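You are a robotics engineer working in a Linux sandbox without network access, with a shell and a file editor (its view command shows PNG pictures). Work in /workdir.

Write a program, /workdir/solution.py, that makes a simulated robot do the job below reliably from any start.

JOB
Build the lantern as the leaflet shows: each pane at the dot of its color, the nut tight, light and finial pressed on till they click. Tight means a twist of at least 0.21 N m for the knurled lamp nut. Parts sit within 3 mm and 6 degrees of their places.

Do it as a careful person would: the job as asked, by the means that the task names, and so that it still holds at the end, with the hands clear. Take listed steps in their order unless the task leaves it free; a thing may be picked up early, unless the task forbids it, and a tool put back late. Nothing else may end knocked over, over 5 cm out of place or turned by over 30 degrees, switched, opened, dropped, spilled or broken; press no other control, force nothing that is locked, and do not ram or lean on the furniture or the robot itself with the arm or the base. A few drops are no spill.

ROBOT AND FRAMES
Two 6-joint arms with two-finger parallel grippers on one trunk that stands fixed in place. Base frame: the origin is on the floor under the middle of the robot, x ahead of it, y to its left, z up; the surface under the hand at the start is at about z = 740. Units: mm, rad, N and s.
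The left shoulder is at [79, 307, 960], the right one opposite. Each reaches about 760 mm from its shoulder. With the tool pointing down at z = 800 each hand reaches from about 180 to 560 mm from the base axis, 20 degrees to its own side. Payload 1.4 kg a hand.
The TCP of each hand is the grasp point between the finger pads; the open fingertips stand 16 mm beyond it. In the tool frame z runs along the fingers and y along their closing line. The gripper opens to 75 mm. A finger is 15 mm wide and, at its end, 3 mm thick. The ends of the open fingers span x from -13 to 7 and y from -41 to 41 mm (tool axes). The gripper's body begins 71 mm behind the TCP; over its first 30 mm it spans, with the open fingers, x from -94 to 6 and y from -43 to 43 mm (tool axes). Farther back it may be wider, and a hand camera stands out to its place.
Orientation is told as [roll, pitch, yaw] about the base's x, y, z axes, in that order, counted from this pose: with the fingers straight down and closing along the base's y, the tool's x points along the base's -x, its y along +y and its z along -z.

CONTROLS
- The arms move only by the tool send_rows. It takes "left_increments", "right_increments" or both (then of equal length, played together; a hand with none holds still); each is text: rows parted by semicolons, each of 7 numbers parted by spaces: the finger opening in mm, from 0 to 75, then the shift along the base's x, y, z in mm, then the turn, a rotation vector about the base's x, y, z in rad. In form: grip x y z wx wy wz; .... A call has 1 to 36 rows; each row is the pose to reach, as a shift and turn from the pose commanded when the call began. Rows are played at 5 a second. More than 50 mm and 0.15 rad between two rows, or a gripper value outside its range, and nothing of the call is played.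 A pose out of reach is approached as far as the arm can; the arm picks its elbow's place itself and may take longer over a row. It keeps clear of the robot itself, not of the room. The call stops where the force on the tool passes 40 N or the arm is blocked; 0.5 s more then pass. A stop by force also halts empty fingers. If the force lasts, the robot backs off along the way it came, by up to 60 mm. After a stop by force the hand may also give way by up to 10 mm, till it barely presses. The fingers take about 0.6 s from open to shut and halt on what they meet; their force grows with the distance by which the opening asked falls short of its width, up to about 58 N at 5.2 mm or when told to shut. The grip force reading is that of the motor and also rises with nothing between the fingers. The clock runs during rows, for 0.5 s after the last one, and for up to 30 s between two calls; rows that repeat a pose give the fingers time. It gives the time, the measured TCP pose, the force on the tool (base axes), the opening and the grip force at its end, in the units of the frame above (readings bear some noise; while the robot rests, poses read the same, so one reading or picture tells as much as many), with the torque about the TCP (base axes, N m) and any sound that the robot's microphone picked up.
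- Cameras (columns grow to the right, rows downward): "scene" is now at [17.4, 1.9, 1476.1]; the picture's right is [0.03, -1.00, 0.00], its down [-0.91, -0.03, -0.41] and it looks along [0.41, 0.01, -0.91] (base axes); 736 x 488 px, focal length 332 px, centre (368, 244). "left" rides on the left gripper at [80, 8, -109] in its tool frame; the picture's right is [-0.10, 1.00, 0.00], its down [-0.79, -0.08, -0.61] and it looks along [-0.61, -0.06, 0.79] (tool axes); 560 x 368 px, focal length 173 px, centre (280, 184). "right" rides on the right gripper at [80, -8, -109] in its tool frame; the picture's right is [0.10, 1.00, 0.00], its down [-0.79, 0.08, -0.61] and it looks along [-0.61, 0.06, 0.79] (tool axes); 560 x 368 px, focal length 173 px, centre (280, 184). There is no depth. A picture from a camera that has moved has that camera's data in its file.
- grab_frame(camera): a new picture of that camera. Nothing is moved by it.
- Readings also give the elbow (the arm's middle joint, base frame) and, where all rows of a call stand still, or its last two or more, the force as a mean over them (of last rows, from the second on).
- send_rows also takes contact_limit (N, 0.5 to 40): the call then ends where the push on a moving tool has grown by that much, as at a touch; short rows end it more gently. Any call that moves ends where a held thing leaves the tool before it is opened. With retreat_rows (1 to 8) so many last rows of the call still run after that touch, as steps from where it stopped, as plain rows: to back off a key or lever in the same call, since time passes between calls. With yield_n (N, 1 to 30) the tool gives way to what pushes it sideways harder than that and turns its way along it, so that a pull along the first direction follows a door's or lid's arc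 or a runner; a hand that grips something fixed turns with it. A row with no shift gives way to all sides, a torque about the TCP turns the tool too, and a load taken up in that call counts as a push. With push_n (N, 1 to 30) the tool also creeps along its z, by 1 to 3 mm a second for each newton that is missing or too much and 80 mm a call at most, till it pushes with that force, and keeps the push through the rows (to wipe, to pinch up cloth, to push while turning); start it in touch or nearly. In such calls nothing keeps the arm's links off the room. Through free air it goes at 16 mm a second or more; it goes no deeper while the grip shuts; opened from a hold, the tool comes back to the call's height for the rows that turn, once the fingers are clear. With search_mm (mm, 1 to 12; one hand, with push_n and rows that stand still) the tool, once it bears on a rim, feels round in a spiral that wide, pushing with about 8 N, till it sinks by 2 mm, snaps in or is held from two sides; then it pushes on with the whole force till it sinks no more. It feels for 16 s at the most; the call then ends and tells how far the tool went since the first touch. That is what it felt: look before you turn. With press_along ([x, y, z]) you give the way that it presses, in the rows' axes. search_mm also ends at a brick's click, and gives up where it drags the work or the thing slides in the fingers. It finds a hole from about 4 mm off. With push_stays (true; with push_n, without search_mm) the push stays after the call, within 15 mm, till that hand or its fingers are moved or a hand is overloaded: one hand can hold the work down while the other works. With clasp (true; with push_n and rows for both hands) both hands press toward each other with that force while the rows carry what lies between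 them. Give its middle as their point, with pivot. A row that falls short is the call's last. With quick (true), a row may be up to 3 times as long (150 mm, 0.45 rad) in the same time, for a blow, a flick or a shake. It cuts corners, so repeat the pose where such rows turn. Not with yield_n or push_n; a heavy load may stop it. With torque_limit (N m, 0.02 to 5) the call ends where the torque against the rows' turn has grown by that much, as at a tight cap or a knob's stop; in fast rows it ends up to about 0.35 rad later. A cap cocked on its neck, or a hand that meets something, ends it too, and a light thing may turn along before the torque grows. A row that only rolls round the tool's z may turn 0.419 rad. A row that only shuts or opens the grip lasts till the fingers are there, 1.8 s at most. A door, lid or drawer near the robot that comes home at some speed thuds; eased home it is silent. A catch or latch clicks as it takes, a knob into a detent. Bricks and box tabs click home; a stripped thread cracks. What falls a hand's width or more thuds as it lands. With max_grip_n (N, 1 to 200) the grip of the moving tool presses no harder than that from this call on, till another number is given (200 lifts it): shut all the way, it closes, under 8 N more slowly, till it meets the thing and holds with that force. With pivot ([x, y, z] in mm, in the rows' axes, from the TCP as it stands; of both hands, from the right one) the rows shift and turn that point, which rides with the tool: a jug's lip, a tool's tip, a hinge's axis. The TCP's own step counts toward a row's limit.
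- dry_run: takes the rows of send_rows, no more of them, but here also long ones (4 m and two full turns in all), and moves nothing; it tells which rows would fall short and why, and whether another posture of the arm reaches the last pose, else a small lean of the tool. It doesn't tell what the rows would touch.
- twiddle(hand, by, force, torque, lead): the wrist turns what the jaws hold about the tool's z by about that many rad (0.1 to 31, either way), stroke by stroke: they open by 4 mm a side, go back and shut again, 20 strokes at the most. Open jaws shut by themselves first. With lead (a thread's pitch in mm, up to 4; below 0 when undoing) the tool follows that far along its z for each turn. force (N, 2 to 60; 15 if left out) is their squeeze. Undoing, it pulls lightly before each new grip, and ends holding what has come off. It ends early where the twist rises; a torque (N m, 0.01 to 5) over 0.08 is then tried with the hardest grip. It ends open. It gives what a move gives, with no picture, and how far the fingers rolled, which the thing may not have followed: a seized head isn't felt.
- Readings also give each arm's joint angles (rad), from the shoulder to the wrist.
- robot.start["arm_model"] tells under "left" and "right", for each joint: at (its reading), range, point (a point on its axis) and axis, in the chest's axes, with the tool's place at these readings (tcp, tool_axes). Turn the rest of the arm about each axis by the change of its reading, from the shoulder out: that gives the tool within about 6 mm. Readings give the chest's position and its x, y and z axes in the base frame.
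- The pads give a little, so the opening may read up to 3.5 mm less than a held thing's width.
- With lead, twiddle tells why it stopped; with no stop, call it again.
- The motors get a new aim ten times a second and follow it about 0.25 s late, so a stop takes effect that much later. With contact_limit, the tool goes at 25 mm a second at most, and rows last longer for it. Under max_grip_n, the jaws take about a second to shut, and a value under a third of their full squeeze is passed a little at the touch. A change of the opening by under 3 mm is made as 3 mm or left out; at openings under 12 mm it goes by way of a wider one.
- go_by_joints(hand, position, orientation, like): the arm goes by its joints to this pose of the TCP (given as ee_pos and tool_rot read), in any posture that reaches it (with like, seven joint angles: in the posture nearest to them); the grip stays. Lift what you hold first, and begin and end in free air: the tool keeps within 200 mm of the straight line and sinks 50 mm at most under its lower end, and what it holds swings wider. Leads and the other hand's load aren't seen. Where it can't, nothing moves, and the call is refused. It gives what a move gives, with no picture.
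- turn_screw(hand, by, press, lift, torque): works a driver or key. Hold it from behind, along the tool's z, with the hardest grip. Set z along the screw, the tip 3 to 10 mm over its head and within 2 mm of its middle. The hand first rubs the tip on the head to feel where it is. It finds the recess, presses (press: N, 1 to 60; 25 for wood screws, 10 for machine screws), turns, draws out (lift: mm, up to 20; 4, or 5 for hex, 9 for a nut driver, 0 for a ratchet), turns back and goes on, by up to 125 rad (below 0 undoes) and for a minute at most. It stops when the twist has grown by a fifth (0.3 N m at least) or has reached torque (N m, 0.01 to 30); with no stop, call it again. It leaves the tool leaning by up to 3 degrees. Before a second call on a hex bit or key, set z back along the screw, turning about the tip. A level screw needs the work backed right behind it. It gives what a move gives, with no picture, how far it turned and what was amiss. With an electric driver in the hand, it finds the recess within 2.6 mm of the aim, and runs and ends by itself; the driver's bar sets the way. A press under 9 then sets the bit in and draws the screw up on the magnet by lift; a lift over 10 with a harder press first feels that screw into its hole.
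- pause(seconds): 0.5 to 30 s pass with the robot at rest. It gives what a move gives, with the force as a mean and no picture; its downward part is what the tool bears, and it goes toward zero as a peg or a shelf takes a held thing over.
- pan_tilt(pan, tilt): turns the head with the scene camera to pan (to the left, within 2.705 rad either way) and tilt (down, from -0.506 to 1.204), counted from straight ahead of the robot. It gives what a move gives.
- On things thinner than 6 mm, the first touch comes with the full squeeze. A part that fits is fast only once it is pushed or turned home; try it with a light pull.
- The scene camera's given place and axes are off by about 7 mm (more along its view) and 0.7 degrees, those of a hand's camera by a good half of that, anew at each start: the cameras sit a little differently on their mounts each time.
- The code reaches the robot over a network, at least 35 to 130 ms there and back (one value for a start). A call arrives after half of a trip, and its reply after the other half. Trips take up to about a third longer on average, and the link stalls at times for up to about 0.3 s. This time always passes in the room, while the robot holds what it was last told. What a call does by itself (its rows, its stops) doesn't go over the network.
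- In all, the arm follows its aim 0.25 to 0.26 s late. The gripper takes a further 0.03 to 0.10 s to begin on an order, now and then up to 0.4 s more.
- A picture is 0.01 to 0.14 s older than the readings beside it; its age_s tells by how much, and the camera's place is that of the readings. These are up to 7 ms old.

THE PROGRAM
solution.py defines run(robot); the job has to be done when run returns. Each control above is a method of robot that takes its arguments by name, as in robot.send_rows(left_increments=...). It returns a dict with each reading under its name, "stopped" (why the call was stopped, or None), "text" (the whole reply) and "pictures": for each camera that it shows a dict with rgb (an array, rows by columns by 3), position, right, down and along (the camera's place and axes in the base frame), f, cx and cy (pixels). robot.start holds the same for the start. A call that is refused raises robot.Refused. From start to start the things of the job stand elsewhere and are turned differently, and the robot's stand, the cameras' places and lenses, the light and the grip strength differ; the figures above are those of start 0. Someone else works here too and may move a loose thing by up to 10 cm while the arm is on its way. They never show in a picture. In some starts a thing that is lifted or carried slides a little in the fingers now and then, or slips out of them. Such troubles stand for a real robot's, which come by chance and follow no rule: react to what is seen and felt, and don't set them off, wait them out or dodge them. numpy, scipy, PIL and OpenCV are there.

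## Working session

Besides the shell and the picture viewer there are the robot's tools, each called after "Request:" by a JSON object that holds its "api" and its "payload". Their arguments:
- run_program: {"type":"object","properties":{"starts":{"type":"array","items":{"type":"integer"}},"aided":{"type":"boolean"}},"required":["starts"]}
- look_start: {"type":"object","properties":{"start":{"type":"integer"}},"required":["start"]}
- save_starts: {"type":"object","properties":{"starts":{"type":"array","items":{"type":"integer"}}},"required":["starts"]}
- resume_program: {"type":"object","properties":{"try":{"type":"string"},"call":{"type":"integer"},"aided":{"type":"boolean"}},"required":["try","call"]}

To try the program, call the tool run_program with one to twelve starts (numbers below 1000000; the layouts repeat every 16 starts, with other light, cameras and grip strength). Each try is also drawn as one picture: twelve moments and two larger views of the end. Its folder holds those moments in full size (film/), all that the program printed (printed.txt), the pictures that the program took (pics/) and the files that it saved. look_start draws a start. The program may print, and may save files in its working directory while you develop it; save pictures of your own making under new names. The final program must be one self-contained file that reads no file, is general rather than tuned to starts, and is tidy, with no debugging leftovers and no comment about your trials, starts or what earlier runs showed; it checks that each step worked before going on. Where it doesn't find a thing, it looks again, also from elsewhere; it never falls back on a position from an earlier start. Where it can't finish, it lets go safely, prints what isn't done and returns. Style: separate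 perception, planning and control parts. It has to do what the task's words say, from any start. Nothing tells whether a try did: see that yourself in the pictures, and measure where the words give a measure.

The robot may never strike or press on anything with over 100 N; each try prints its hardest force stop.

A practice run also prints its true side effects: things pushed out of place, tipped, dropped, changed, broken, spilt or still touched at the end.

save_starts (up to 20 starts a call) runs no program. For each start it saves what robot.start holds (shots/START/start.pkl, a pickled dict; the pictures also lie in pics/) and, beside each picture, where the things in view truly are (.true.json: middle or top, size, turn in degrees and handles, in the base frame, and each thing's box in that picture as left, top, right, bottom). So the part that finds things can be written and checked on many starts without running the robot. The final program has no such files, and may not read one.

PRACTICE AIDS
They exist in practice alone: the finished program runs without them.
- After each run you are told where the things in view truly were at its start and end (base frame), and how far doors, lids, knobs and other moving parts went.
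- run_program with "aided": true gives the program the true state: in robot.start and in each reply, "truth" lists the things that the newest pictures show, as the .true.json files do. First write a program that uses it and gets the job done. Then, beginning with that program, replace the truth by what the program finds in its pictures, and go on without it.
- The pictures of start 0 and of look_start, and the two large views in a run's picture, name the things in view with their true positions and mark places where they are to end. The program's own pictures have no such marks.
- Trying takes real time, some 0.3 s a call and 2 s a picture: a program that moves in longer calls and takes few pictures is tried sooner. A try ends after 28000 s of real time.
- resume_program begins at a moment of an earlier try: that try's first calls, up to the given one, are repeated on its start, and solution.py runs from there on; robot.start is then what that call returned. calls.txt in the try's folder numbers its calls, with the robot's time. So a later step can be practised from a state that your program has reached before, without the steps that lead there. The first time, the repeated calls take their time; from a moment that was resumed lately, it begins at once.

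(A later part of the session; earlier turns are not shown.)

```bash
cd /workdir; cat dev/p1_geom.py dev/p2_arm.py
```

```text
import collections
import functools
import itertools
import math

import cv2
import numpy as np
from scipy.sparse.csgraph import dijkstra
from scipy.spatial import ConvexHull
from scipy.spatial.distance import cdist
from scipy.spatial.transform import Rotation

cv2.setNumThreads(1)


# =============================================================================
# Geometry. Poses are 4x4 matrices; lengths are mm, angles rad.
# =============================================================================

UP = np.array([0.0, 0.0, 1.0])
DEG = math.pi / 180


def rotation(vector):
    return cv2.Rodrigues(np.asarray(vector, float).reshape(3, 1))[0]


def rotation_vector(matrix):
    return Rotation.from_matrix(matrix[:3, :3]).as_rotvec()


def frame(position=(0, 0, 0), turn=(0, 0, 0)):
    """A pose from a position and either a rotation vector or a matrix."""
    turn = np.asarray(turn, float)
    pose = np.eye(4)
    pose[:3, :3] = turn if turn.ndim == 2 else rotation(turn)
    pose[:3, 3] = position
    return pose


def upright(position, yaw=0.0):
    return frame(position, (0, 0, yaw))


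def inverse(pose):
    return frame(-pose[:3, :3].T @ pose[:3, 3], pose[:3, :3].T)


def apply(pose, points):
    return np.asarray(points, float) @ pose[:3, :3].T + pose[:3, 3]


def shifted(pose, shift):
    return frame(pose[:3, 3] + shift, pose[:3, :3])


def nudged(pose, step):
    """The pose shifted and turned about its origin, both in the outer axes."""
    return frame(pose[:3, 3] + step[:3], rotation(step[3:6]) @ pose[:3, :3])


def turned_about(pose, point, turn):
    spin = rotation(turn)
    return frame(point - spin @ point, spin) @ pose


def difference(target, pose):
    """The step that nudges pose onto target."""
    return np.r_[target[:3, 3] - pose[:3, 3], rotation_vector(target[:3, :3] @ pose[:3, :3].T)]


def straight_line(start, end, spacing=5.0):
    """Poses from start to end, both included."""
    step = difference(end, start)
    count = math.ceil(max(length(step[:3]), 150 * length(step[3:]), 1e-6) / spacing)
    return np.array([nudged(start, step * k / count) for k in range(count + 1)])


def unit(vector):
    vector = np.asarray(vector, float)
    return vector / np.maximum(np.linalg.norm(vector, axis=-1, keepdims=True), 1e-9)


def length(vector):
    return float(np.linalg.norm(vector))


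def heading(angle):
    return np.array([math.cos(angle), math.sin(angle), 0.0])


def azimuth(vector):
    return math.atan2(vector[1], vector[0])


def wrap(angle, period=2 * math.pi):
    return (angle + period / 2) % period - period / 2


def yaw_of(pose):
    return azimuth(pose[:3, 0])


def lean_of(pose):
    return math.acos(np.clip(pose[2, 2], -1, 1))


def regular_polygon(radius, sides, phase=0.0, centre=(0, 0)):
    angles = phase + np.arange(sides) * 2 * math.pi / sides
    return np.c_[np.cos(angles), np.sin(angles)] * radius + centre[:2]


def at_height(outline, z):
    return np.c_[outline, np.full(len(outline), float(z))]


def nearest_rotation(matrix):
    u, _, vt = np.linalg.svd(matrix)
    return u @ vt


class Shape:
    """A rigid thing: convex solids that hide and collide, and edges that show in pictures."""

    def __init__(self):
        self.points = np.zeros((0, 3))
        self.tangents = np.zeros((0, 3))
        self.planes = np.zeros((0, 4))
        self.solids = []
        self.hulls = []
        self.cones = []

    def line(self, a, b, spacing=3.0):
        a, b = np.asarray(a, float), np.asarray(b, float)
        count = max(1, round(length(b - a) / spacing) - 1)
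        along = np.arange(1, count + 1)[:, None] / (count + 1)
        return self._edge(a + along * (b - a), np.tile(unit(b - a), (count, 1)))

    def loop(self, corners, spacing=3.0):
        for a, b in zip(corners, np.roll(corners, -1, axis=0)):
            self.line(a, b, spacing)
        return self

    def circle(self, centre, radius, spacing=3.0):
        ring = at_height(regular_polygon(1.0, max(12, round(2 * math.pi * radius / spacing))), 0)
        return self._edge(ring * radius + centre, np.cross(UP, ring))

    def solid(self, corners):
        self.solids.append(len(self.planes))
        self.planes = np.vstack([self.planes, np.unique(ConvexHull(corners).equations.round(5), axis=0)])
        self.hulls.append(corners)
        return self

    def box(self, low, high):
        return self.solid(np.array(list(itertools.product(*zip(low, high))), float))

    def prism(self, outline, low, high, spacing=None):
        """An upright convex prism; its edges are used only if they are given a spacing."""
        bottom, top = at_height(outline, low), at_height(outline, high)
        if spacing:
            self.loop(bottom, spacing).loop(top, spacing)
            for a, b in zip(bottom, top):
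                self.line(a, b, spacing)
        return self.solid(np.vstack([bottom, top]))

    def lathe(self, profile, spacing=3.0, centre=(0, 0), rims=True):
        """A body of revolution about z, from (radius, height) pairs going upward."""
        for (r0, z0), (r1, z1) in zip(profile, profile[1:]):
            if z1 > z0:
                self.cones.append((np.array([*centre, 0.0]), r0, z0, r1, z1, spacing))
                self.solid(np.vstack([at_height(regular_polygon(r, 16, centre=centre), z)
                                      for r, z in ((r0, z0), (r1, z1))]))
        for radius, z in profile if rims else ():
            if radius > 2:
                self.circle((*centre, z), radius, spacing)
        return self

    def _edge(self, points, tangents):
        self.points = np.vstack([self.points, points])
        self.tangents = np.vstack([self.tangents, tangents])
        return self

    def edges_from(self, eye):
        """Points and tangents of the edges and contours seen from eye (own axes)."""
        points, tangents = [self.points], [self.tangents]
        for centre, r0, z0, r1, z1, spacing in self.cones:
            x, y, z = eye - centre
            cosine = (r0 + (r1 - r0) * (z - z0) / (z1 - z0)) / max(math.hypot(x, y), 1e-6)
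            if abs(cosine) < 0.98:
                count = max(1, round(math.hypot(r1 - r0, z1 - z0) / spacing))
                along = (np.arange(count)[:, None] + 0.5) / count
                for side in (-1, 1):
                    out = heading(math.atan2(y, x) + side * math.acos(cosine))
                    a, b = centre + out * r0 + UP * z0, centre + out * r1 + UP * z1
                    points.append(a + along * (b - a))
                    tangents.append(np.tile(unit(b - a), (count, 1)))
        points, tangents = np.vstack(points), np.vstack(tangents)
        seen = ~self.hides(points, eye, -0.1)
        return points[seen], tangents[seen]

    def hides(self, points, eye, margin):
        """Which points lie behind or inside the solids, grown by margin, as seen from eye."""
        if not self.solids or not len(points):
            return np.zeros(len(points), bool)
        start = (self.planes[:, :3] @ points.T + self.planes[:, 3:] - margin).astype(np.float32)
        change = (self.planes @ np.r_[eye, 1.0] - margin).astype(np.float32)[:, None] - start
        crossing = -start / np.where(change == 0, np.float32(1e-9), change)
        enter = np.maximum.reduceat(np.where(change < 0, crossing, 0), self.solids)
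        leave = np.minimum.reduceat(np.where(change >= 0, crossing, 1), self.solids)
        return (np.maximum(enter, 0) < np.minimum(leave, 1)).any(axis=0)

    def clearance(self, points):
        """A lower bound of each point's distance from the solids."""
        return np.maximum.reduceat(self.planes[:, :3] @ points.T + self.planes[:, 3:], self.solids).min(axis=0)

    def corners(self):
        return np.vstack(self.hulls)

    def bounds(self):
        return self.corners.min(axis=0), self.corners.max(axis=0)

    def middle(self):
        return np.mean(self.bounds, axis=0)

    def radius(self):
        return float(np.linalg.norm(self.corners - self.middle, axis=1).max())

    def inner(self):
        """Some points well inside the shape."""
        points = np.random.default_rng(0).uniform(*self.bounds, (1500, 3))
        return points[self.clearance(points) < -1][:36]

    def balls(self):
        """Balls (x, y, z, radius) that roughly fill the shape."""
        axes = [np.linspace(low + 2, high - 2, math.ceil((high - low) / 14) + 1) for low, high in zip(*self.bounds)]
        grid = np.unique(np.array(list(itertools.product(*axes))), axis=0)
        grid = grid[self.clearance(grid) < 3]
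        return np.c_[grid, np.full(len(grid), 3.0)]


# =============================================================================
# Model of the robot. Its joints are turn, shoulder, elbow, wrist pitch, wrist yaw and roll.
# =============================================================================

SIDES = {"left": 1, "right": -1}
TOOL_DOWN = np.diag([-1.0, 1.0, -1.0])


def tool_pose(position, yaw=0.0, tilt=0.0):
    """The tool with its closing line level, pointing down and tilted toward the heading yaw."""
    return frame(position, rotation(UP * yaw) @ rotation((0, -tilt, 0)) @ TOOL_DOWN)


class Linkage:
    """Closed-form kinematics of one arm; every method takes stacks of poses or joints."""

    SHOULDER_OUT, UPPER, FORE, WRIST = 20.0, 264.0, (-60.0, 245.0), 74.0
    WRIST_TO_TCP = np.array([44.0, 0.0, 166.4])
    LOW = np.array([-2.55, -1.536, 0.035, -1.536, -1.536, -2.059])
    HIGH = np.array([2.55, 2.059, 3.054, 1.536, 1.536, 2.059])
    GUARD = np.array([(x, side * y, z, radius) for side in (-1, 1) for x, y, z, radius in (
        (0, 40, 14, 20), (-74, 46, -58, 27), (-8, 46, -58, 27), (-90, 40, -86, 12), (92, 0, -122, 20), (-44, 0, -166, 40))])

    def __init__(self, side, chest):
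        self.root = np.asarray(chest, float) + (60.0, 300.0 * side, 0.0)

    def joints(self, poses, offsets=0.0):
        """Joint angles, and how far (rad) they are from the nearest limit; below 0 out of reach."""
        axes = poses[..., :3, :3]
        wrist = poses[..., :3, 3] - axes @ self.WRIST_TO_TCP - self.root
        turn = np.arctan2(wrist[..., 1], wrist[..., 0])
        out = np.stack([np.cos(turn), np.sin(turn), np.zeros_like(turn)], axis=-1)
        along = axes[..., 2]
        pitch = np.arctan2((along * out).sum(axis=-1), along[..., 2])
        pitch = np.where(pitch < -0.5, pitch + 2 * math.pi, pitch)
        yaw = np.arcsin(np.clip(np.cross(out, along)[..., 2], -1, 1))
        across = out * np.cos(pitch)[..., None] - UP * np.sin(pitch)[..., None]
        roll = np.arctan2(-(across * axes[..., 1]).sum(axis=-1), (across * axes[..., 0]).sum(axis=-1))
        u = np.hypot(wrist[..., 0], wrist[..., 1]) - self.SHOULDER_OUT - self.WRIST * np.sin(pitch)
        z = wrist[..., 2] - self.WRIST * np.cos(pitch)
        fore = math.hypot(*self.FORE)
        cosine = (u * u + z * z - self.UPPER ** 2 - fore ** 2) / (2 * self.UPPER * fore)
        bend = np.arccos(np.clip(cosine, -1, 1))
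        shoulder = np.arctan2(u, z) - np.arctan2(fore * np.sin(bend), self.UPPER + fore * np.cos(bend))
        elbow = bend - math.atan2(*self.FORE)
        angles = np.stack([turn, shoulder, elbow, pitch - shoulder - elbow, yaw, roll], axis=-1) - offsets
        margin = np.minimum(angles - self.LOW, self.HIGH - angles).min(axis=-1)
        return angles, np.minimum(margin, np.minimum(bend - 0.3, (1 - cosine) * 4))

    def chain(self, angles):
        """The tool's pose, and each joint's axis and a point on it."""
        turn, shoulder, elbow, wrist, yaw, roll = np.moveaxis(np.asarray(angles, float), -1, 0)[..., None]
        out = np.concatenate([np.cos(turn), np.sin(turn), np.zeros_like(turn)], axis=-1)
        side = np.cross(UP, out)

        def pitched(angle):
            return out * np.cos(angle) - UP * np.sin(angle), out * np.sin(angle) + UP * np.cos(angle)

        points = [self.root + 0 * out, self.root + self.SHOULDER_OUT * out]
        points.append(points[-1] + self.UPPER * pitched(shoulder)[1])
        across, along = pitched(shoulder + elbow)
        points.append(points[-1] + self.FORE[0] * across + self.FORE[1] * along)
        across, along = pitched(shoulder + elbow + wrist)
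        points += [points[-1] + self.WRIST * along] * 2
        z = along * np.cos(yaw) + side * np.sin(yaw)
        x = across * np.cos(roll) + np.cross(z, across) * np.sin(roll)
        poses = np.zeros(x.shape[:-1] + (4, 4))
        poses[..., :3, :3] = np.stack([x, np.cross(z, x), z], axis=-1)
        poses[..., :3, 3] = points[-1] + poses[..., :3, :3] @ self.WRIST_TO_TCP
        poses[..., 3, 3] = 1
        return poses, np.stack([UP + 0 * out, side, side, side, -across, z], axis=-2), np.stack(points, axis=-2)

    def body_clearance(self, angles):
        """How far the hand is from where the robot stops it for the sake of its own stand and shoulders."""
        tools = self.chain(np.atleast_2d(angles))[0]
        x, y, z = np.moveaxis(self.GUARD[:, :3] @ tools[:, :3, :3].transpose(0, 2, 1) + tools[:, None, :3, 3], -1, 0)
        stand = np.stack([x - 153, np.abs(y) - 430, z - 860])
        shoulder = np.stack([np.hypot(x - 60, np.abs(y) - 300) - 55, z - 1010])
        return (np.minimum(*(np.linalg.norm(np.maximum(beyond, 0), axis=0) for beyond in (stand, shoulder)))
                - self.GUARD[:, 3]).min(axis=1)


class Calibration:
    """Where hand and camera truly are, given the readings; learnt from sightings of the base.

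    Its values are six joint offsets, six joints' give under the arm's weight (rad per N m),
    the error of the camera's mount and the error of the arm's root.
    """

    MOUNTS = {1: frame((80, 7.7, -108.6), (-0.49664, -0.54734, 1.6017)),
              -1: frame((80, -7.7, -108.6), (-0.53356, -0.48354, 1.41522))}
    GIVE = np.array([0.0, 0.03, 0.06, 0.35, 0.7, 0.3]) * DEG
    SPREAD = np.r_[np.array([0.6, 0.6, 0.6, 2.5, 2.5, 2.5, 0.01, 0.03, 0.04, 0.15, 0.2, 0.2]) * DEG,
                   2.2, 2.2, 4.0, 0.004, 0.004, 0.004, 15, 15, 10, 0.01, 0.012, 0.015]
    NOISE = np.array([0.5, 0.5, 0.5, 0.002, 0.002, 0.002])

    def __init__(self, side, chest):
        self.side, self.linkage = side, Linkage(side, chest)
        self.values = np.zeros(len(self.SPREAD))
        self.whitening = np.diag(1 / self.SPREAD)
        self.expected = self.values.copy()
        self.sightings = []

    def mount(self, values=None):
        values = self.values if values is None else values
        return self.MOUNTS[self.side] @ frame(values[12:15], values[15:18])

    def _root(self, values):
        return shifted(turned_about(np.eye(4), self.linkage.root, values[21:24]), values[18:21])

    def _weight_torques(self, angles):
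        tool, axes, points = self.linkage.chain(angles)
        gripper = tool[..., :3, 3] + tool[..., :3, :3] @ (-40.0, 0.0, -95.0)
        centres = np.concatenate([(points[..., :5, :] + points[..., 1:, :]) / 2, gripper[..., None, :]], axis=-2)
        weights = np.triu(np.tile([0.0, 1.4, 1.0, 0.45, 0.4, 0.7], (6, 1))) * 9.81e-3
        levers = weights @ centres - weights.sum(axis=1)[:, None] * points
        return (axes * np.cross(UP, levers)).sum(axis=-1)

    def chain(self, angles, values=None):
        """The true pose of the tool and places of the joints at these joint readings."""
        values = self.values if values is None else values
        bent = angles + values[:6] + (self.GIVE + values[6:12]) * self._weight_torques(angles)
        tool, _, points = self.linkage.chain(bent)
        root = self._root(values)
        return root @ tool, apply(root, points)

    def tool(self, angles):
        return self.chain(angles)[0]

    def joints(self, poses):
        """The joint readings that bring the tool to these true poses, and their margins."""
        angles, margin = self.linkage.joints(inverse(self._root(self.values)) @ poses, self.values[:6])
        return angles - (self.GIVE + self.values[6:12]) * self._weight_torques(angles), margin

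    def set_mount(self, values, covariance):
        floor = np.diag([0.3, 0.3, 0.5, 0.002, 0.002, 0.002]) ** 2
        self.values[12:18] = self.expected[12:18] = values
        self.whitening[12:18, 12:18] = np.linalg.cholesky(np.linalg.inv(covariance + floor)).T

    def learn(self, angles, seen, true):
        """Take in that a thing at the pose true was seen at the pose seen in the camera."""
        self.sightings.append((angles, inverse(seen), true))
        angles, back, true = (np.array(column) for column in zip(*self.sightings))

        def misses(values):
            error = np.linalg.inv(true) @ self.chain(angles, values)[0] @ self.mount(values) @ np.linalg.inv(back)
            return np.c_[error[:, :3, 3], Rotation.from_matrix(error[:, :3, :3]).as_rotvec()] / self.NOISE

        for _ in range(2):
            miss = misses(self.values)
            weights = 1 / np.sqrt(1 + (miss ** 2).sum(axis=1, keepdims=True) / 30)
            slopes = np.column_stack([((misses(self.values + step) - miss) * weights).ravel() / step.max()
                                      for step in np.diag(self.SPREAD * 1e-3)])
            wanted = np.r_[-(miss * weights).ravel(), self.whitening @ (self.expected - self.values)]
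            self.values += np.linalg.lstsq(np.vstack([slopes, self.whitening]) * self.SPREAD, wanted,
                                           rcond=None)[0] * self.SPREAD


class Hand:
    """The gripper's form in the tool's axes."""

    OPEN = 75.0
    PINCH = np.array([0.0, 0.0, 10.0])
    LEVELS = np.array([16, 8, 0, -10, -25, -40, -53])
    THICKNESS = {-1: np.array([2.4, 3.9, 5.3, 7.0, 13.1, 19.4, 24.8]),
                 1: np.array([2.2, 3.9, 5.5, 7.6, 14.4, 21.4, 25.6])}
    NEAR_EDGE = {-1: 6.0 + (16 - LEVELS) * 0.0014, 1: 6.0 - (16 - LEVELS) * 0.027}
    FAR_EDGE = np.array([-6.6, -13.0, -19.8, -27.7, -39.9, -52.0, -63.0])

    @classmethod
    def _fingers(cls, side, gap):
        """For each finger, three of its edges from the tip upward."""
        for finger in (-1, 1):
            way = finger * side
            back = np.c_[cls.NEAR_EDGE[finger], way * (gap / 2 + cls.THICKNESS[finger]), cls.LEVELS]
            face = np.c_[cls.NEAR_EDGE[finger], np.full(7, way * gap / 2), cls.LEVELS]
            far = np.c_[cls.FAR_EDGE, way * (gap / 2 + np.maximum(0, -cls.LEVELS) * 0.04), cls.LEVELS]
            yield back, face, far

    @classmethod
    def outline(cls, side, gap):
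        """The fingers' edges as the hand's own camera sees them."""
        shape = Shape()
        for back, face, far in cls._fingers(side, gap):
            for edge in (back, far[:5]):
                for a, b in zip(edge, edge[1:]):
                    shape.line(a, b, 2.0)
            shape.line(face[0], back[0], 0.6)
        return shape

    @classmethod
    @functools.lru_cache(maxsize=64)
    def shape(cls, side, gap):
        """Solids that hide things."""
        shape = Shape()
        for edges, levels in itertools.product(cls._fingers(side, gap), ([0, 3], [3, 6])):
            shape.solid(np.vstack([edge[levels] for edge in edges]))
        reach = max(43.0, gap / 2 + 27)
        shape.box((-76, -reach, -72), (9, reach, -53)).box((-94, -45, -101), (7, 45, -71))
        return shape.prism(regular_polygon(33, 12, centre=(-44, 0)), -200, -101)

    @classmethod
    @functools.lru_cache(maxsize=64)
    def balls(cls, gap):
        """Balls (x, y, z, radius) that fill the hand."""
        balls = []
        for z, count in ((14.5, 3), (8, 3), (0, 4), (-9, 4), (-19, 4), (-31, 4), (-45, 3), (-60, 3)):
            radius = np.interp(-z, -cls.LEVELS, cls.THICKNESS[1]) / 2 + 0.5
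            for x in np.linspace(7 - radius, np.interp(-z, -cls.LEVELS, cls.FAR_EDGE) + radius, count):
                balls += [(x, way * (gap / 2 + radius - 0.5), z, radius) for way in (-1, 1)]
        balls += [(x, y, -64, 12) for x in (-62, -34, -5) for y in (-32, -11, 11, 32)]
        balls += [(x, y, -85, 17) for x in (-80, -56, -32, -8) for y in (-30, -10, 10, 30)]
        balls += [(-44, 0, z, 35) for z in (-115, -140)]
        balls += [(x, y, z, 6) for x, z in ((-70, -59), (-88, -77)) for y in (-36, -20, -7, 0, 7, 20, 36)]
        balls += [(x, 0, -122, 12) for x in (5, 25, 45, 65)] + [(84, y, -116, 14) for y in (-9, 9)]
        return np.array(balls, float)
```

```bash
cd /workdir; cat dev/p3_vision.py dev/p4_parts.py
```

```text
# =============================================================================
# Perception, part 1: pictures, and fitting shapes to their edges.
# =============================================================================

def recent(method):
    """A property that is kept for the last few objects asked."""
    return property(functools.lru_cache(maxsize=3)(method))


class View:
    """A picture, with its lens and the best known pose of its camera (right, down, along)."""

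    OPPONENT = np.array([[0.3, 0.55, 0.15], [0.75, -0.75, 0.0], [0.3, 0.3, -0.6]], np.float32)

    def __init__(self, picture):
        self.rgb = np.asarray(picture["rgb"])
        self.focal = float(picture["f"])
        self.centre = np.array([picture["cx"], picture["cy"]]) - 0.5
        axes = np.column_stack([picture["right"], picture["down"], picture["along"]])
        self.told = frame(picture["position"], nearest_rotation(axes))
        self.pose = self.told
        self.size = np.array(self.rgb.shape[1::-1])
        self.blockers = []

    @recent
    def image(self):
        """Brightness and two opponent colours, scaled so that edges are as steep in dim or soft pictures as in others."""
        image = cv2.GaussianBlur(self.rgb.astype(np.float32) @ self.OPPONENT.T, (0, 0), 0.5)
        fine, coarse = (np.hypot(*np.gradient(layer)) for layer in (image[..., 0], cv2.GaussianBlur(image[..., 0], (0, 0), 1.5)))
        steep = coarse >= np.percentile(coarse, 98)
        softness = 1.5 / math.sqrt(np.clip((fine[steep].sum() / (coarse[steep].sum() + 1)) ** 2 - 1, 0.6, 2.25))
        return image * np.float32(120.0 * softness / max(np.percentile(self.rgb[::4, ::4, 1], 70), 20.0))

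    def pixels(self, local):
        return local[..., :2] / np.maximum(local[..., 2:], 1.0) * self.focal + self.centre

    def project(self, points):
        return self.pixels(apply(inverse(self.pose), points))

    def rays(self, pixels):
        slope = (np.asarray(pixels, float) - self.centre) / self.focal
        return np.concatenate([slope, np.ones_like(slope[..., :1])], axis=-1) @ self.pose[:3, :3].T

    def on_plane(self, pixels, z):
        rays = self.rays(pixels)
        return self.pose[:3, 3] + rays * (z - self.pose[2, 3]) / np.minimum(rays[..., 2:], -1e-3)

    def inside(self, pixels, border=3):
        return np.all((pixels > border) & (pixels < self.size - 1 - border), axis=-1)

    @staticmethod
    def sample(image, pixels):
        count = pixels.size // 2
        grid = np.resize(pixels.astype(np.float32), (count // 256 + 1, 256, 2))
        values = cv2.remap(image, grid, None, cv2.INTER_LINEAR, borderMode=cv2.BORDER_REPLICATE)
        return values.reshape((-1,) + image.shape[2:])[:count].reshape(pixels.shape[:-1] + image.shape[2:])

    def blocked(self, local):
        """Which points (camera axes) are out of the picture or behind the robot's own hands."""
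        hidden = ~self.inside(self.pixels(local)) | (local[:, 2] < 15)
        for shape, in_camera, margin in self.blockers:
            back = inverse(in_camera)
            hidden |= shape.hides(apply(back, local), back[:3, 3], margin)
        return hidden

    def normals(self, local, tangents):
        along = tangents[..., :2] * local[..., 2:] - local[..., :2] * tangents[..., 2:]
        return unit(along[..., ::-1] * [-1, 1])

    def find_edges(self, pixels, normals, reach):
        """Offsets along the normals to the likeliest edges, and how clear each is (0 to 1)."""
        steps = np.arange(-math.ceil(reach * 2) - 2, math.ceil(reach * 2) + 3) * 0.5
        across = pixels[:, None] + normals[:, None] * steps[:, None]
        side = (normals[:, ::-1] * [0.7, -0.7])[:, None]
        profile = sum(self.sample(self.image, across + side * k) for k in (-1, 0, 1)) / 3
        slope = np.linalg.norm(profile[:, 2:] - profile[:, :-2], axis=2)
        before, here, after = slope[:, :-2], slope[:, 1:-1], slope[:, 2:]
        offsets = steps[2:-2] + 0.25 * (before - after) / np.minimum(before + after - 2 * here, -1e-3)
        clarity = np.where((here >= before) & (here > after), here ** 2 / (here ** 2 + 10.0 ** 2), 0)
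        best = np.argmax(clarity * here ** 0.25 * np.exp(-(steps[2:-2] / reach) ** 2), axis=1)
        rows = np.arange(len(pixels))
        return np.clip(offsets[rows, best], -reach - 1, reach + 1), clarity[rows, best]

    @recent
    def colours(self):
        return Colours(self)

    @recent
    def strength(self):
        """How clear an edge is at each pixel, times the cosine and the sine of twice its direction."""
        gx = cv2.Sobel(self.image, cv2.CV_32F, 1, 0, scale=1 / 8)
        gy = cv2.Sobel(self.image, cv2.CV_32F, 0, 1, scale=1 / 8)
        ones = np.ones(3, np.float32)
        xx, yy, xy = (gx * gx) @ ones, (gy * gy) @ ones, (gx * gy) @ ones
        scale = 1 / (xx + yy + 7.0 ** 2)
        cosine, sine = (cv2.GaussianBlur(part * scale, (0, 0), 0.8) for part in (xx - yy, 2 * xy))
        return np.dstack([cosine, sine])

    def match(self, points, tangents, in_camera):
        """Mean edge strength under the given edge points, for each of many poses (n x 4 x 4)."""
        axes = in_camera[:, :3, :3].transpose(0, 2, 1)
        local = points @ axes + in_camera[:, None, :3, 3]
        normals = self.normals(local, tangents @ axes)
        pixels = np.clip(np.rint(self.pixels(local)).astype(int), 0, self.size - 1)
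        (cosine, sine), (x, y) = np.moveaxis(self.strength[pixels[..., 1], pixels[..., 0]], -1, 0), np.moveaxis(normals, -1, 0)
        return (cosine * (x * x - y * y) + sine * 2 * x * y).mean(axis=1)


def hidden_by(things, points, eye, margin=0.8):
    """Which points lie behind these things, as seen from eye."""
    hidden = np.zeros(len(points), bool)
    rays, distances = unit(points - eye), np.linalg.norm(points - eye, axis=1)
    for thing in things:
        line, radius = thing.middle - eye, thing.shape.radius + margin
        along = rays @ line
        near = ~hidden & (line @ line - along ** 2 < radius ** 2) & (along - radius < distances) & (along > -radius)
        if near.any():
            back = inverse(thing.pose)
            hidden[near] = thing.shape.hides(apply(back, points[near]), apply(back, eye), margin)
    return hidden


def visible_edges(group, things, eye, hidden=lambda points: np.zeros(len(points), bool)):
    """Points and tangents (base frame) along those edges of the group that show from eye."""
    found = []
    for thing in group:
        points, tangents = thing.shape.edges_from(apply(inverse(thing.pose), eye))
        edges = np.c_[apply(thing.pose, points), tangents @ thing.pose[:3, :3].T]
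        edges = edges[~hidden(edges[:, :3])]
        found.append(edges[~hidden_by([other for other in things if other is not thing], edges[:, :3], eye)])
    return np.hsplit(np.vstack(found), 2)


class Outline:
    """The edges of a group of things that a view should show."""

    def __init__(self, view, group, things=()):
        self.view, back = view, inverse(view.pose)
        self.points, self.tangents = visible_edges(group, things, view.pose[:3, 3],
                                                   lambda points: view.blocked(apply(back, points)))

    def scores(self, to_camera, most=140):
        """How well the edges show, summed, for each of many maps from the base frame to the camera's."""
        if not len(self.points):
            return np.zeros(len(to_camera))
        chosen = np.linspace(0, len(self.points) - 1, min(most, len(self.points))).astype(int)
        return len(self.points) * np.concatenate([self.view.match(self.points[chosen], self.tangents[chosen], part)
                                                  for part in np.array_split(to_camera, len(to_camera) // 500 + 1)])


class Fit:
    """The outcome of fit_edges: parameters, their covariance, and per outline its points and hits."""

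    def __init__(self, values, covariance, hits, counts):
        self.values, self.covariance = values, covariance
        self.hits, self.counts = np.array(hits), np.array(counts)

    def quality(self, which=slice(None), prior=3):
        """The share of the expected edges that show, over the chosen outlines."""
        return float(np.sum(self.hits[which]) / (np.sum(self.counts[which]) + prior))


def fit_edges(outlines, to_cameras, spread, start=None, reaches=(2.5, 1.8, 1.3, 1.2)):
    """Adjust parameters till the outlines lie on edges in the pictures.

    to_cameras(values) gives for each outline the map from its points to its camera's axes;
    spread is the prior standard deviation of each parameter about zero.
    """
    spread = np.asarray(spread, float)
    values = np.zeros(len(spread)) if start is None else np.array(start, float)
    pixel_noise = 0.6
    for reach in reaches:
        found = []
        for outline, to_camera in zip(outlines, to_cameras(values)):
            view, local = outline.view, apply(to_camera, outline.points)
            pixels, normals = view.pixels(local), view.normals(local, outline.tangents @ to_camera[:3, :3].T)
            offsets, clarity = view.find_edges(pixels, normals, reach) if len(local) else ([], [])
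            found.append((normals, (pixels * normals).sum(axis=1) + offsets, clarity))

        def misses(trial):
            return np.concatenate([
                (outline.view.pixels(apply(to_camera, outline.points)) * normals).sum(axis=1) - lines
                for outline, (normals, lines, _), to_camera in zip(outlines, found, to_cameras(trial))])

        clarity = np.concatenate([entry[2] for entry in found])
        miss = misses(values)
        slopes = np.column_stack([(misses(values + step) - miss) / 1e-3 for step in np.diag(spread * 1e-3)])
        scaled = values / spread
        for width in (0.5 * reach, 0.35 * reach, 0.3 * reach):
            weights = clarity / (1 + (miss / width) ** 2) ** 2 / pixel_noise ** 2
            information = slopes.T @ (slopes * weights[:, None]) + np.eye(len(spread))
            step = -np.linalg.solve(information, slopes.T @ (weights * miss) + scaled)
            scaled, miss = scaled + step, miss + slopes @ step
        values = scaled * spread
    counts = [len(outline.points) for outline in outlines]
    hits = [part.sum() for part in np.split(clarity * (np.abs(miss) < 0.7), np.cumsum(counts)[:-1])]
    return Fit(values, np.linalg.inv(information) * np.outer(spread, spread), hits, counts)


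# =============================================================================
# The kit. A part's origin is on its axis, on the face it rests on; the base's is on its top.
# =============================================================================

TABLE = 740.0
BASE_TOP = TABLE + 24
NUT_SEAT, THREAD_START, THREAD_TOP, ROD_TIP = 128.0, 133.5, 139.0, 167.5
PITCH = 1.0
POST_RING, DOT_RING = 68.0, 72.0
POST_HEIGHT, TENON, PIN = 96.0, 16.0, 8.5
PANE_WIDTH, PANE_HEIGHT = 57.0, 95.0


def rectangle(half_x, half_y):
    return np.array([(half_x, half_y), (-half_x, half_y), (-half_x, -half_y), (half_x, -half_y)])


def ring_shape(profile, bore, spacing=3.0):
    shape = Shape().lathe(profile, spacing)
    return shape.circle((0, 0, 0), bore, spacing).circle((0, 0, profile[-1][1]), bore, spacing)


def base_shape():
    shape = Shape().prism(regular_polygon(95, 6, 30 * DEG), -22, 0, 6)
    for k in range(6):
        corner = (30 + 60 * k) * DEG
        shape.loop(at_height(regular_polygon(8.25, 3, corner + math.pi, heading(corner) * POST_RING), 0))
        shape.circle(heading(60 * k * DEG) * DOT_RING, 6.4)
    shape.lathe([(4.7, 0), (4.7, THREAD_TOP - 1)], 5, rims=False)
    return shape.lathe([(2.8, THREAD_TOP - 1), (2.8, ROD_TIP)], 2.5, rims=False).circle((0, 0, ROD_TIP), 2.8)


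def post_shape():
    """A hexagonal bar with a groove in every other face (one faces x), a pin and a tenon."""
    shape = Shape()
    half = np.array([(5.05, 2.65), (9.53, 2.65), (9.53, 5.5)])
    thirds = [rotation(UP * k * 120 * DEG)[:2, :2] for k in range(3)]
    wing = np.vstack([half, (half * (1, -1))[::-1] @ thirds[1].T])
    outline = np.vstack([wing @ third.T for third in thirds])
    for third in thirds:
        shape.prism(wing @ third.T, 0, POST_HEIGHT)
    shape.prism(outline[[0, 5, 6, 11, 12, 17]], 0, POST_HEIGHT)
    shape.loop(at_height(outline, 0), 1.7).loop(at_height(outline, POST_HEIGHT), 1.7)
    for k, corner in enumerate(outline):
        if k % 6 not in (0, 5):
            shape.line((*corner, 0), (*corner, POST_HEIGHT), 7)
    shape.lathe([(3, POST_HEIGHT), (3, POST_HEIGHT + 2.5), (1, POST_HEIGHT + PIN)], 1.7, rims=False)
    shape.prism(regular_polygon(8.4, 3, math.pi), 3 - TENON, 0, 1.7)
    tip = at_height(regular_polygon(6.0, 3, math.pi), -TENON)
    return shape.loop(tip, 1.7).solid(np.vstack([tip, at_height(regular_polygon(8.4, 3, math.pi), 3 - TENON)]))


def roof_shape():
    shape = Shape().prism(regular_polygon(88, 6), 0, 7.5, 6).lathe([(22, 7.5), (22, 22)])
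    for centre in regular_polygon(POST_RING, 6):
        shape.circle((*centre, 0), 3.8).circle((*centre, 7.5), 3.8)
    return shape.circle((0, 0, 0), 5.2).circle((0, 0, 22), 5.2)


def finial_shape():
    shape = Shape().lathe([(8, 0), (8, 9), (5, 12.3), (9, 17.8), (9, 22.4), (1.8, 30.3)], 1.5, rims=False)
    return shape.circle((0, 0, 0), 8, 1.5).circle((0, 0, 9), 8, 1.5).circle((0, 0, 0), 3.0, 1.5)


def leaflet_shape():
    """A card that leans back on its prop; its face looks toward -x."""
    face = np.array([(0, -210, 0), (0, 210, 0), (150, 210, 257), (150, -210, 257)], float)
    return Shape().solid(np.vstack([face, face[:2] + (160, 0, 0)]))


SHAPES = {
    "base": base_shape(),
    "light": ring_shape([(24.7, 0), (24.7, 15), (13.8, 15), (13.8, 21.7)], 5.1),
    "tube": ring_shape([(19, 0), (19, 60)], 15.5),
    "post": post_shape(),
    "pane": Shape().prism(rectangle(PANE_WIDTH / 2, 2), 0, PANE_HEIGHT, 3),
    "roof": roof_shape(),
    "cap": ring_shape([(20, 0), (20, 5), (15.1, 9.8)], 5.1),
    "nut": ring_shape([(13.9, 0), (13.9, 10.8)], 5.1, 2.0),
    "bead": ring_shape([(9.3, 0), (12, 2.8), (12, 14.8), (9.2, 18)], 3.1, 2.0),
    "finial": finial_shape(),
    "post rack": Shape().prism(rectangle(69, 44), 0, 24, 5),
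    "pane rack": Shape().prism(rectangle(39.6, 104.6), 0, 24, 5),
    "leaflet": leaflet_shape(),
    "stand": Shape().box((-200, -420, 600), (154, 420, 860)),
    "unseen": Shape().box((160, -800, TABLE), (900, 800, BASE_TOP + ROD_TIP)),
}

# What stands in the racks, how deep, and where.
RACKS = {
    "post rack": ("post", TENON + 1, [upright((x, y, 23.3), 120 * DEG) for x in (-48, 0, 48) for y in (-24, 24)]),
    "pane rack": ("pane", 18.0, [upright((0, y, 6)) for y in np.linspace(-85, 85, 6)]),
}


def lying(height, lift=0.0):
    """A part on its side, its own z along x and its own x downward."""
    return frame((0, 0, height), (0, math.pi / 2 - lift, 0))


# For each kind its colour, and the ways it rests on the table: a pose, and the turn after which that looks the same.
LOOKS = {
    "base": ("warm", [(frame(UP * (BASE_TOP - TABLE)), 60)]),
    "roof": ("warm", [(np.eye(4), 60)]),
    "post rack": ("warm", [(np.eye(4), 360)]),
    "pane rack": ("vivid", [(np.eye(4), 180)]),
    "light": ("pale", [(np.eye(4), 0)]),
    "tube": ("pale", [(np.eye(4), 0), (lying(19), 180)]),
    "cap": ("warm", [(np.eye(4), 0)]),
    "nut": ("warm", [(np.eye(4), 0)]),
    "bead": ("teal", [(np.eye(4), 0), (lying(12), 180)]),
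    "finial": ("warm", [(lying(8, 3 * DEG), 360), (np.eye(4), 0)]),
    "post": ("warm", [(lying(9.5), 360), (lying(9.5) @ upright((0, 0, 0), math.pi), 360)]),
    "pane": ("vivid", [(lying(2) @ upright((0, 0, 0), math.pi / 2), 180)]),
}

# How a part is held: width and height of the grip, how far the fingertips reach beyond it, the tilt of the
# tool that suits it best, the squeeze (N), and the number of turns about its axis that map it on itself.
# How it is fitted: how near its axis it has to enter, and the depth over which it has to be pressed to click.
Handling = collections.namedtuple("Handling", "width height beyond tilt squeeze turns tolerance snap")
HANDLING = {
    "light": Handling(49.0, 16.0, 6.0, 55, 58, 24, 0.8, 20.0),
    "tube": Handling(38.0, 50.0, 6.0, 60, 15, 24, 1.2, 0.0),
    "post": Handling(19.0, 68.0, 6.0, 35, 58, 3, 0.7, 0.0),
    "pane": Handling(4.0, 76.0, 6.0, 35, 58, 2, 0.7, 0.0),
    "roof": Handling(44.0, 17.5, 6.0, 30, 58, 6, 0.8, 0.0),
    "cap": Handling(40.0, 8.8, 6.0, 20, 58, 24, 0.8, 0.0),
    "nut": Handling(27.5, 11.0, 6.0, 20, 58, 24, 0.8, 0.0),
    "bead": Handling(24.0, 12.5, 6.0, 20, 58, 24, 0.5, 0.0),
    "finial": Handling(18.0, 19.0, 4.5, 55, 58, 24, 0.5, 8.0),
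}

# The grips that differ by more than their tilt: heading about the part's axis (degrees), shift, width and cost.
Way = collections.namedtuple("Way", "yaw shift width cost", defaults=(0, (0, 0, 0), None, 0.0))
WAYS = {"post": [Way(30), Way(90), Way(0, width=22, cost=3), Way(60, width=22, cost=3)],
        "pane": [Way(), Way(shift=(10, 0, 5), cost=0.3), Way(shift=(17, 0, 9), cost=0.9)],
        "roof": [Way(0), Way(20), Way(40)]}


class Thing:
    """A part or a fixture, where it is believed to be, and the place in a fixture that it fills."""

    def __init__(self, kind, pose, shape=None):
        self.kind, self.pose = kind, pose
        self.shape = shape or SHAPES[kind]
        self.place, self.seated = None, False
        self.dot = None
        self.sure = True

    @property
    def middle(self):
        return apply(self.pose, self.shape.middle)

    @property
    def carrier(self):
        return self.place.carrier if self.place else None


class Place:
    """Where a part can go: a pose in a fixture or on the table, and the heights above it where the way narrows."""

    def __init__(self, kind, local, gates=(), carrier=None, dot=None):
        self.kind, self.local, self.gates, self.carrier, self.dot = kind, local, gates, carrier, dot
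        self.entry = max(gates, default=0.0)
        self.tip = -UP * TENON * (kind == "post")

    @property
    def pose(self):
        return self.carrier.pose @ self.local if self.carrier else self.local


def as_delivered(kind):
    """A thing of this kind, with what stands in it."""
    group = [Thing(kind, np.eye(4))]
    content, depth, poses = RACKS.get(kind, (None, 0.0, []))
    for pose in poses:
        group.append(Thing(content, pose))
        group[-1].place = Place(content, pose, [depth], group[0])
    return group


def leaflet_steps(base):
    """The steps of the leaflet; each is a list of places, to be filled in any order."""
    def on_rod(kind, height, *gates, yaw=0.0):
        return [Place(kind, upright(UP * height, yaw), [gate - height for gate in (ROD_TIP, *gates)], base)]

    sides = np.arange(6) * 60 * DEG
    posts = [Place("post", upright(heading(a) * POST_RING, a), [TENON], base) for a in sides + 30 * DEG]
    panes = [Place("pane", upright(heading(a) * POST_RING * math.cos(30 * DEG), a + 90 * DEG), [POST_HEIGHT], base, dot)
             for dot, a in enumerate(sides)]
    return [on_rod("light", 0.0, THREAD_TOP), on_rod("tube", 16.0, 22.0), posts, panes,
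            on_rod("roof", POST_HEIGHT, THREAD_TOP, POST_HEIGHT + PIN, yaw=30 * DEG), on_rod("cap", 118.0, THREAD_TOP),
            on_rod("nut", THREAD_START, THREAD_TOP), on_rod("bead", THREAD_TOP), on_rod("finial", 157.0)]
```

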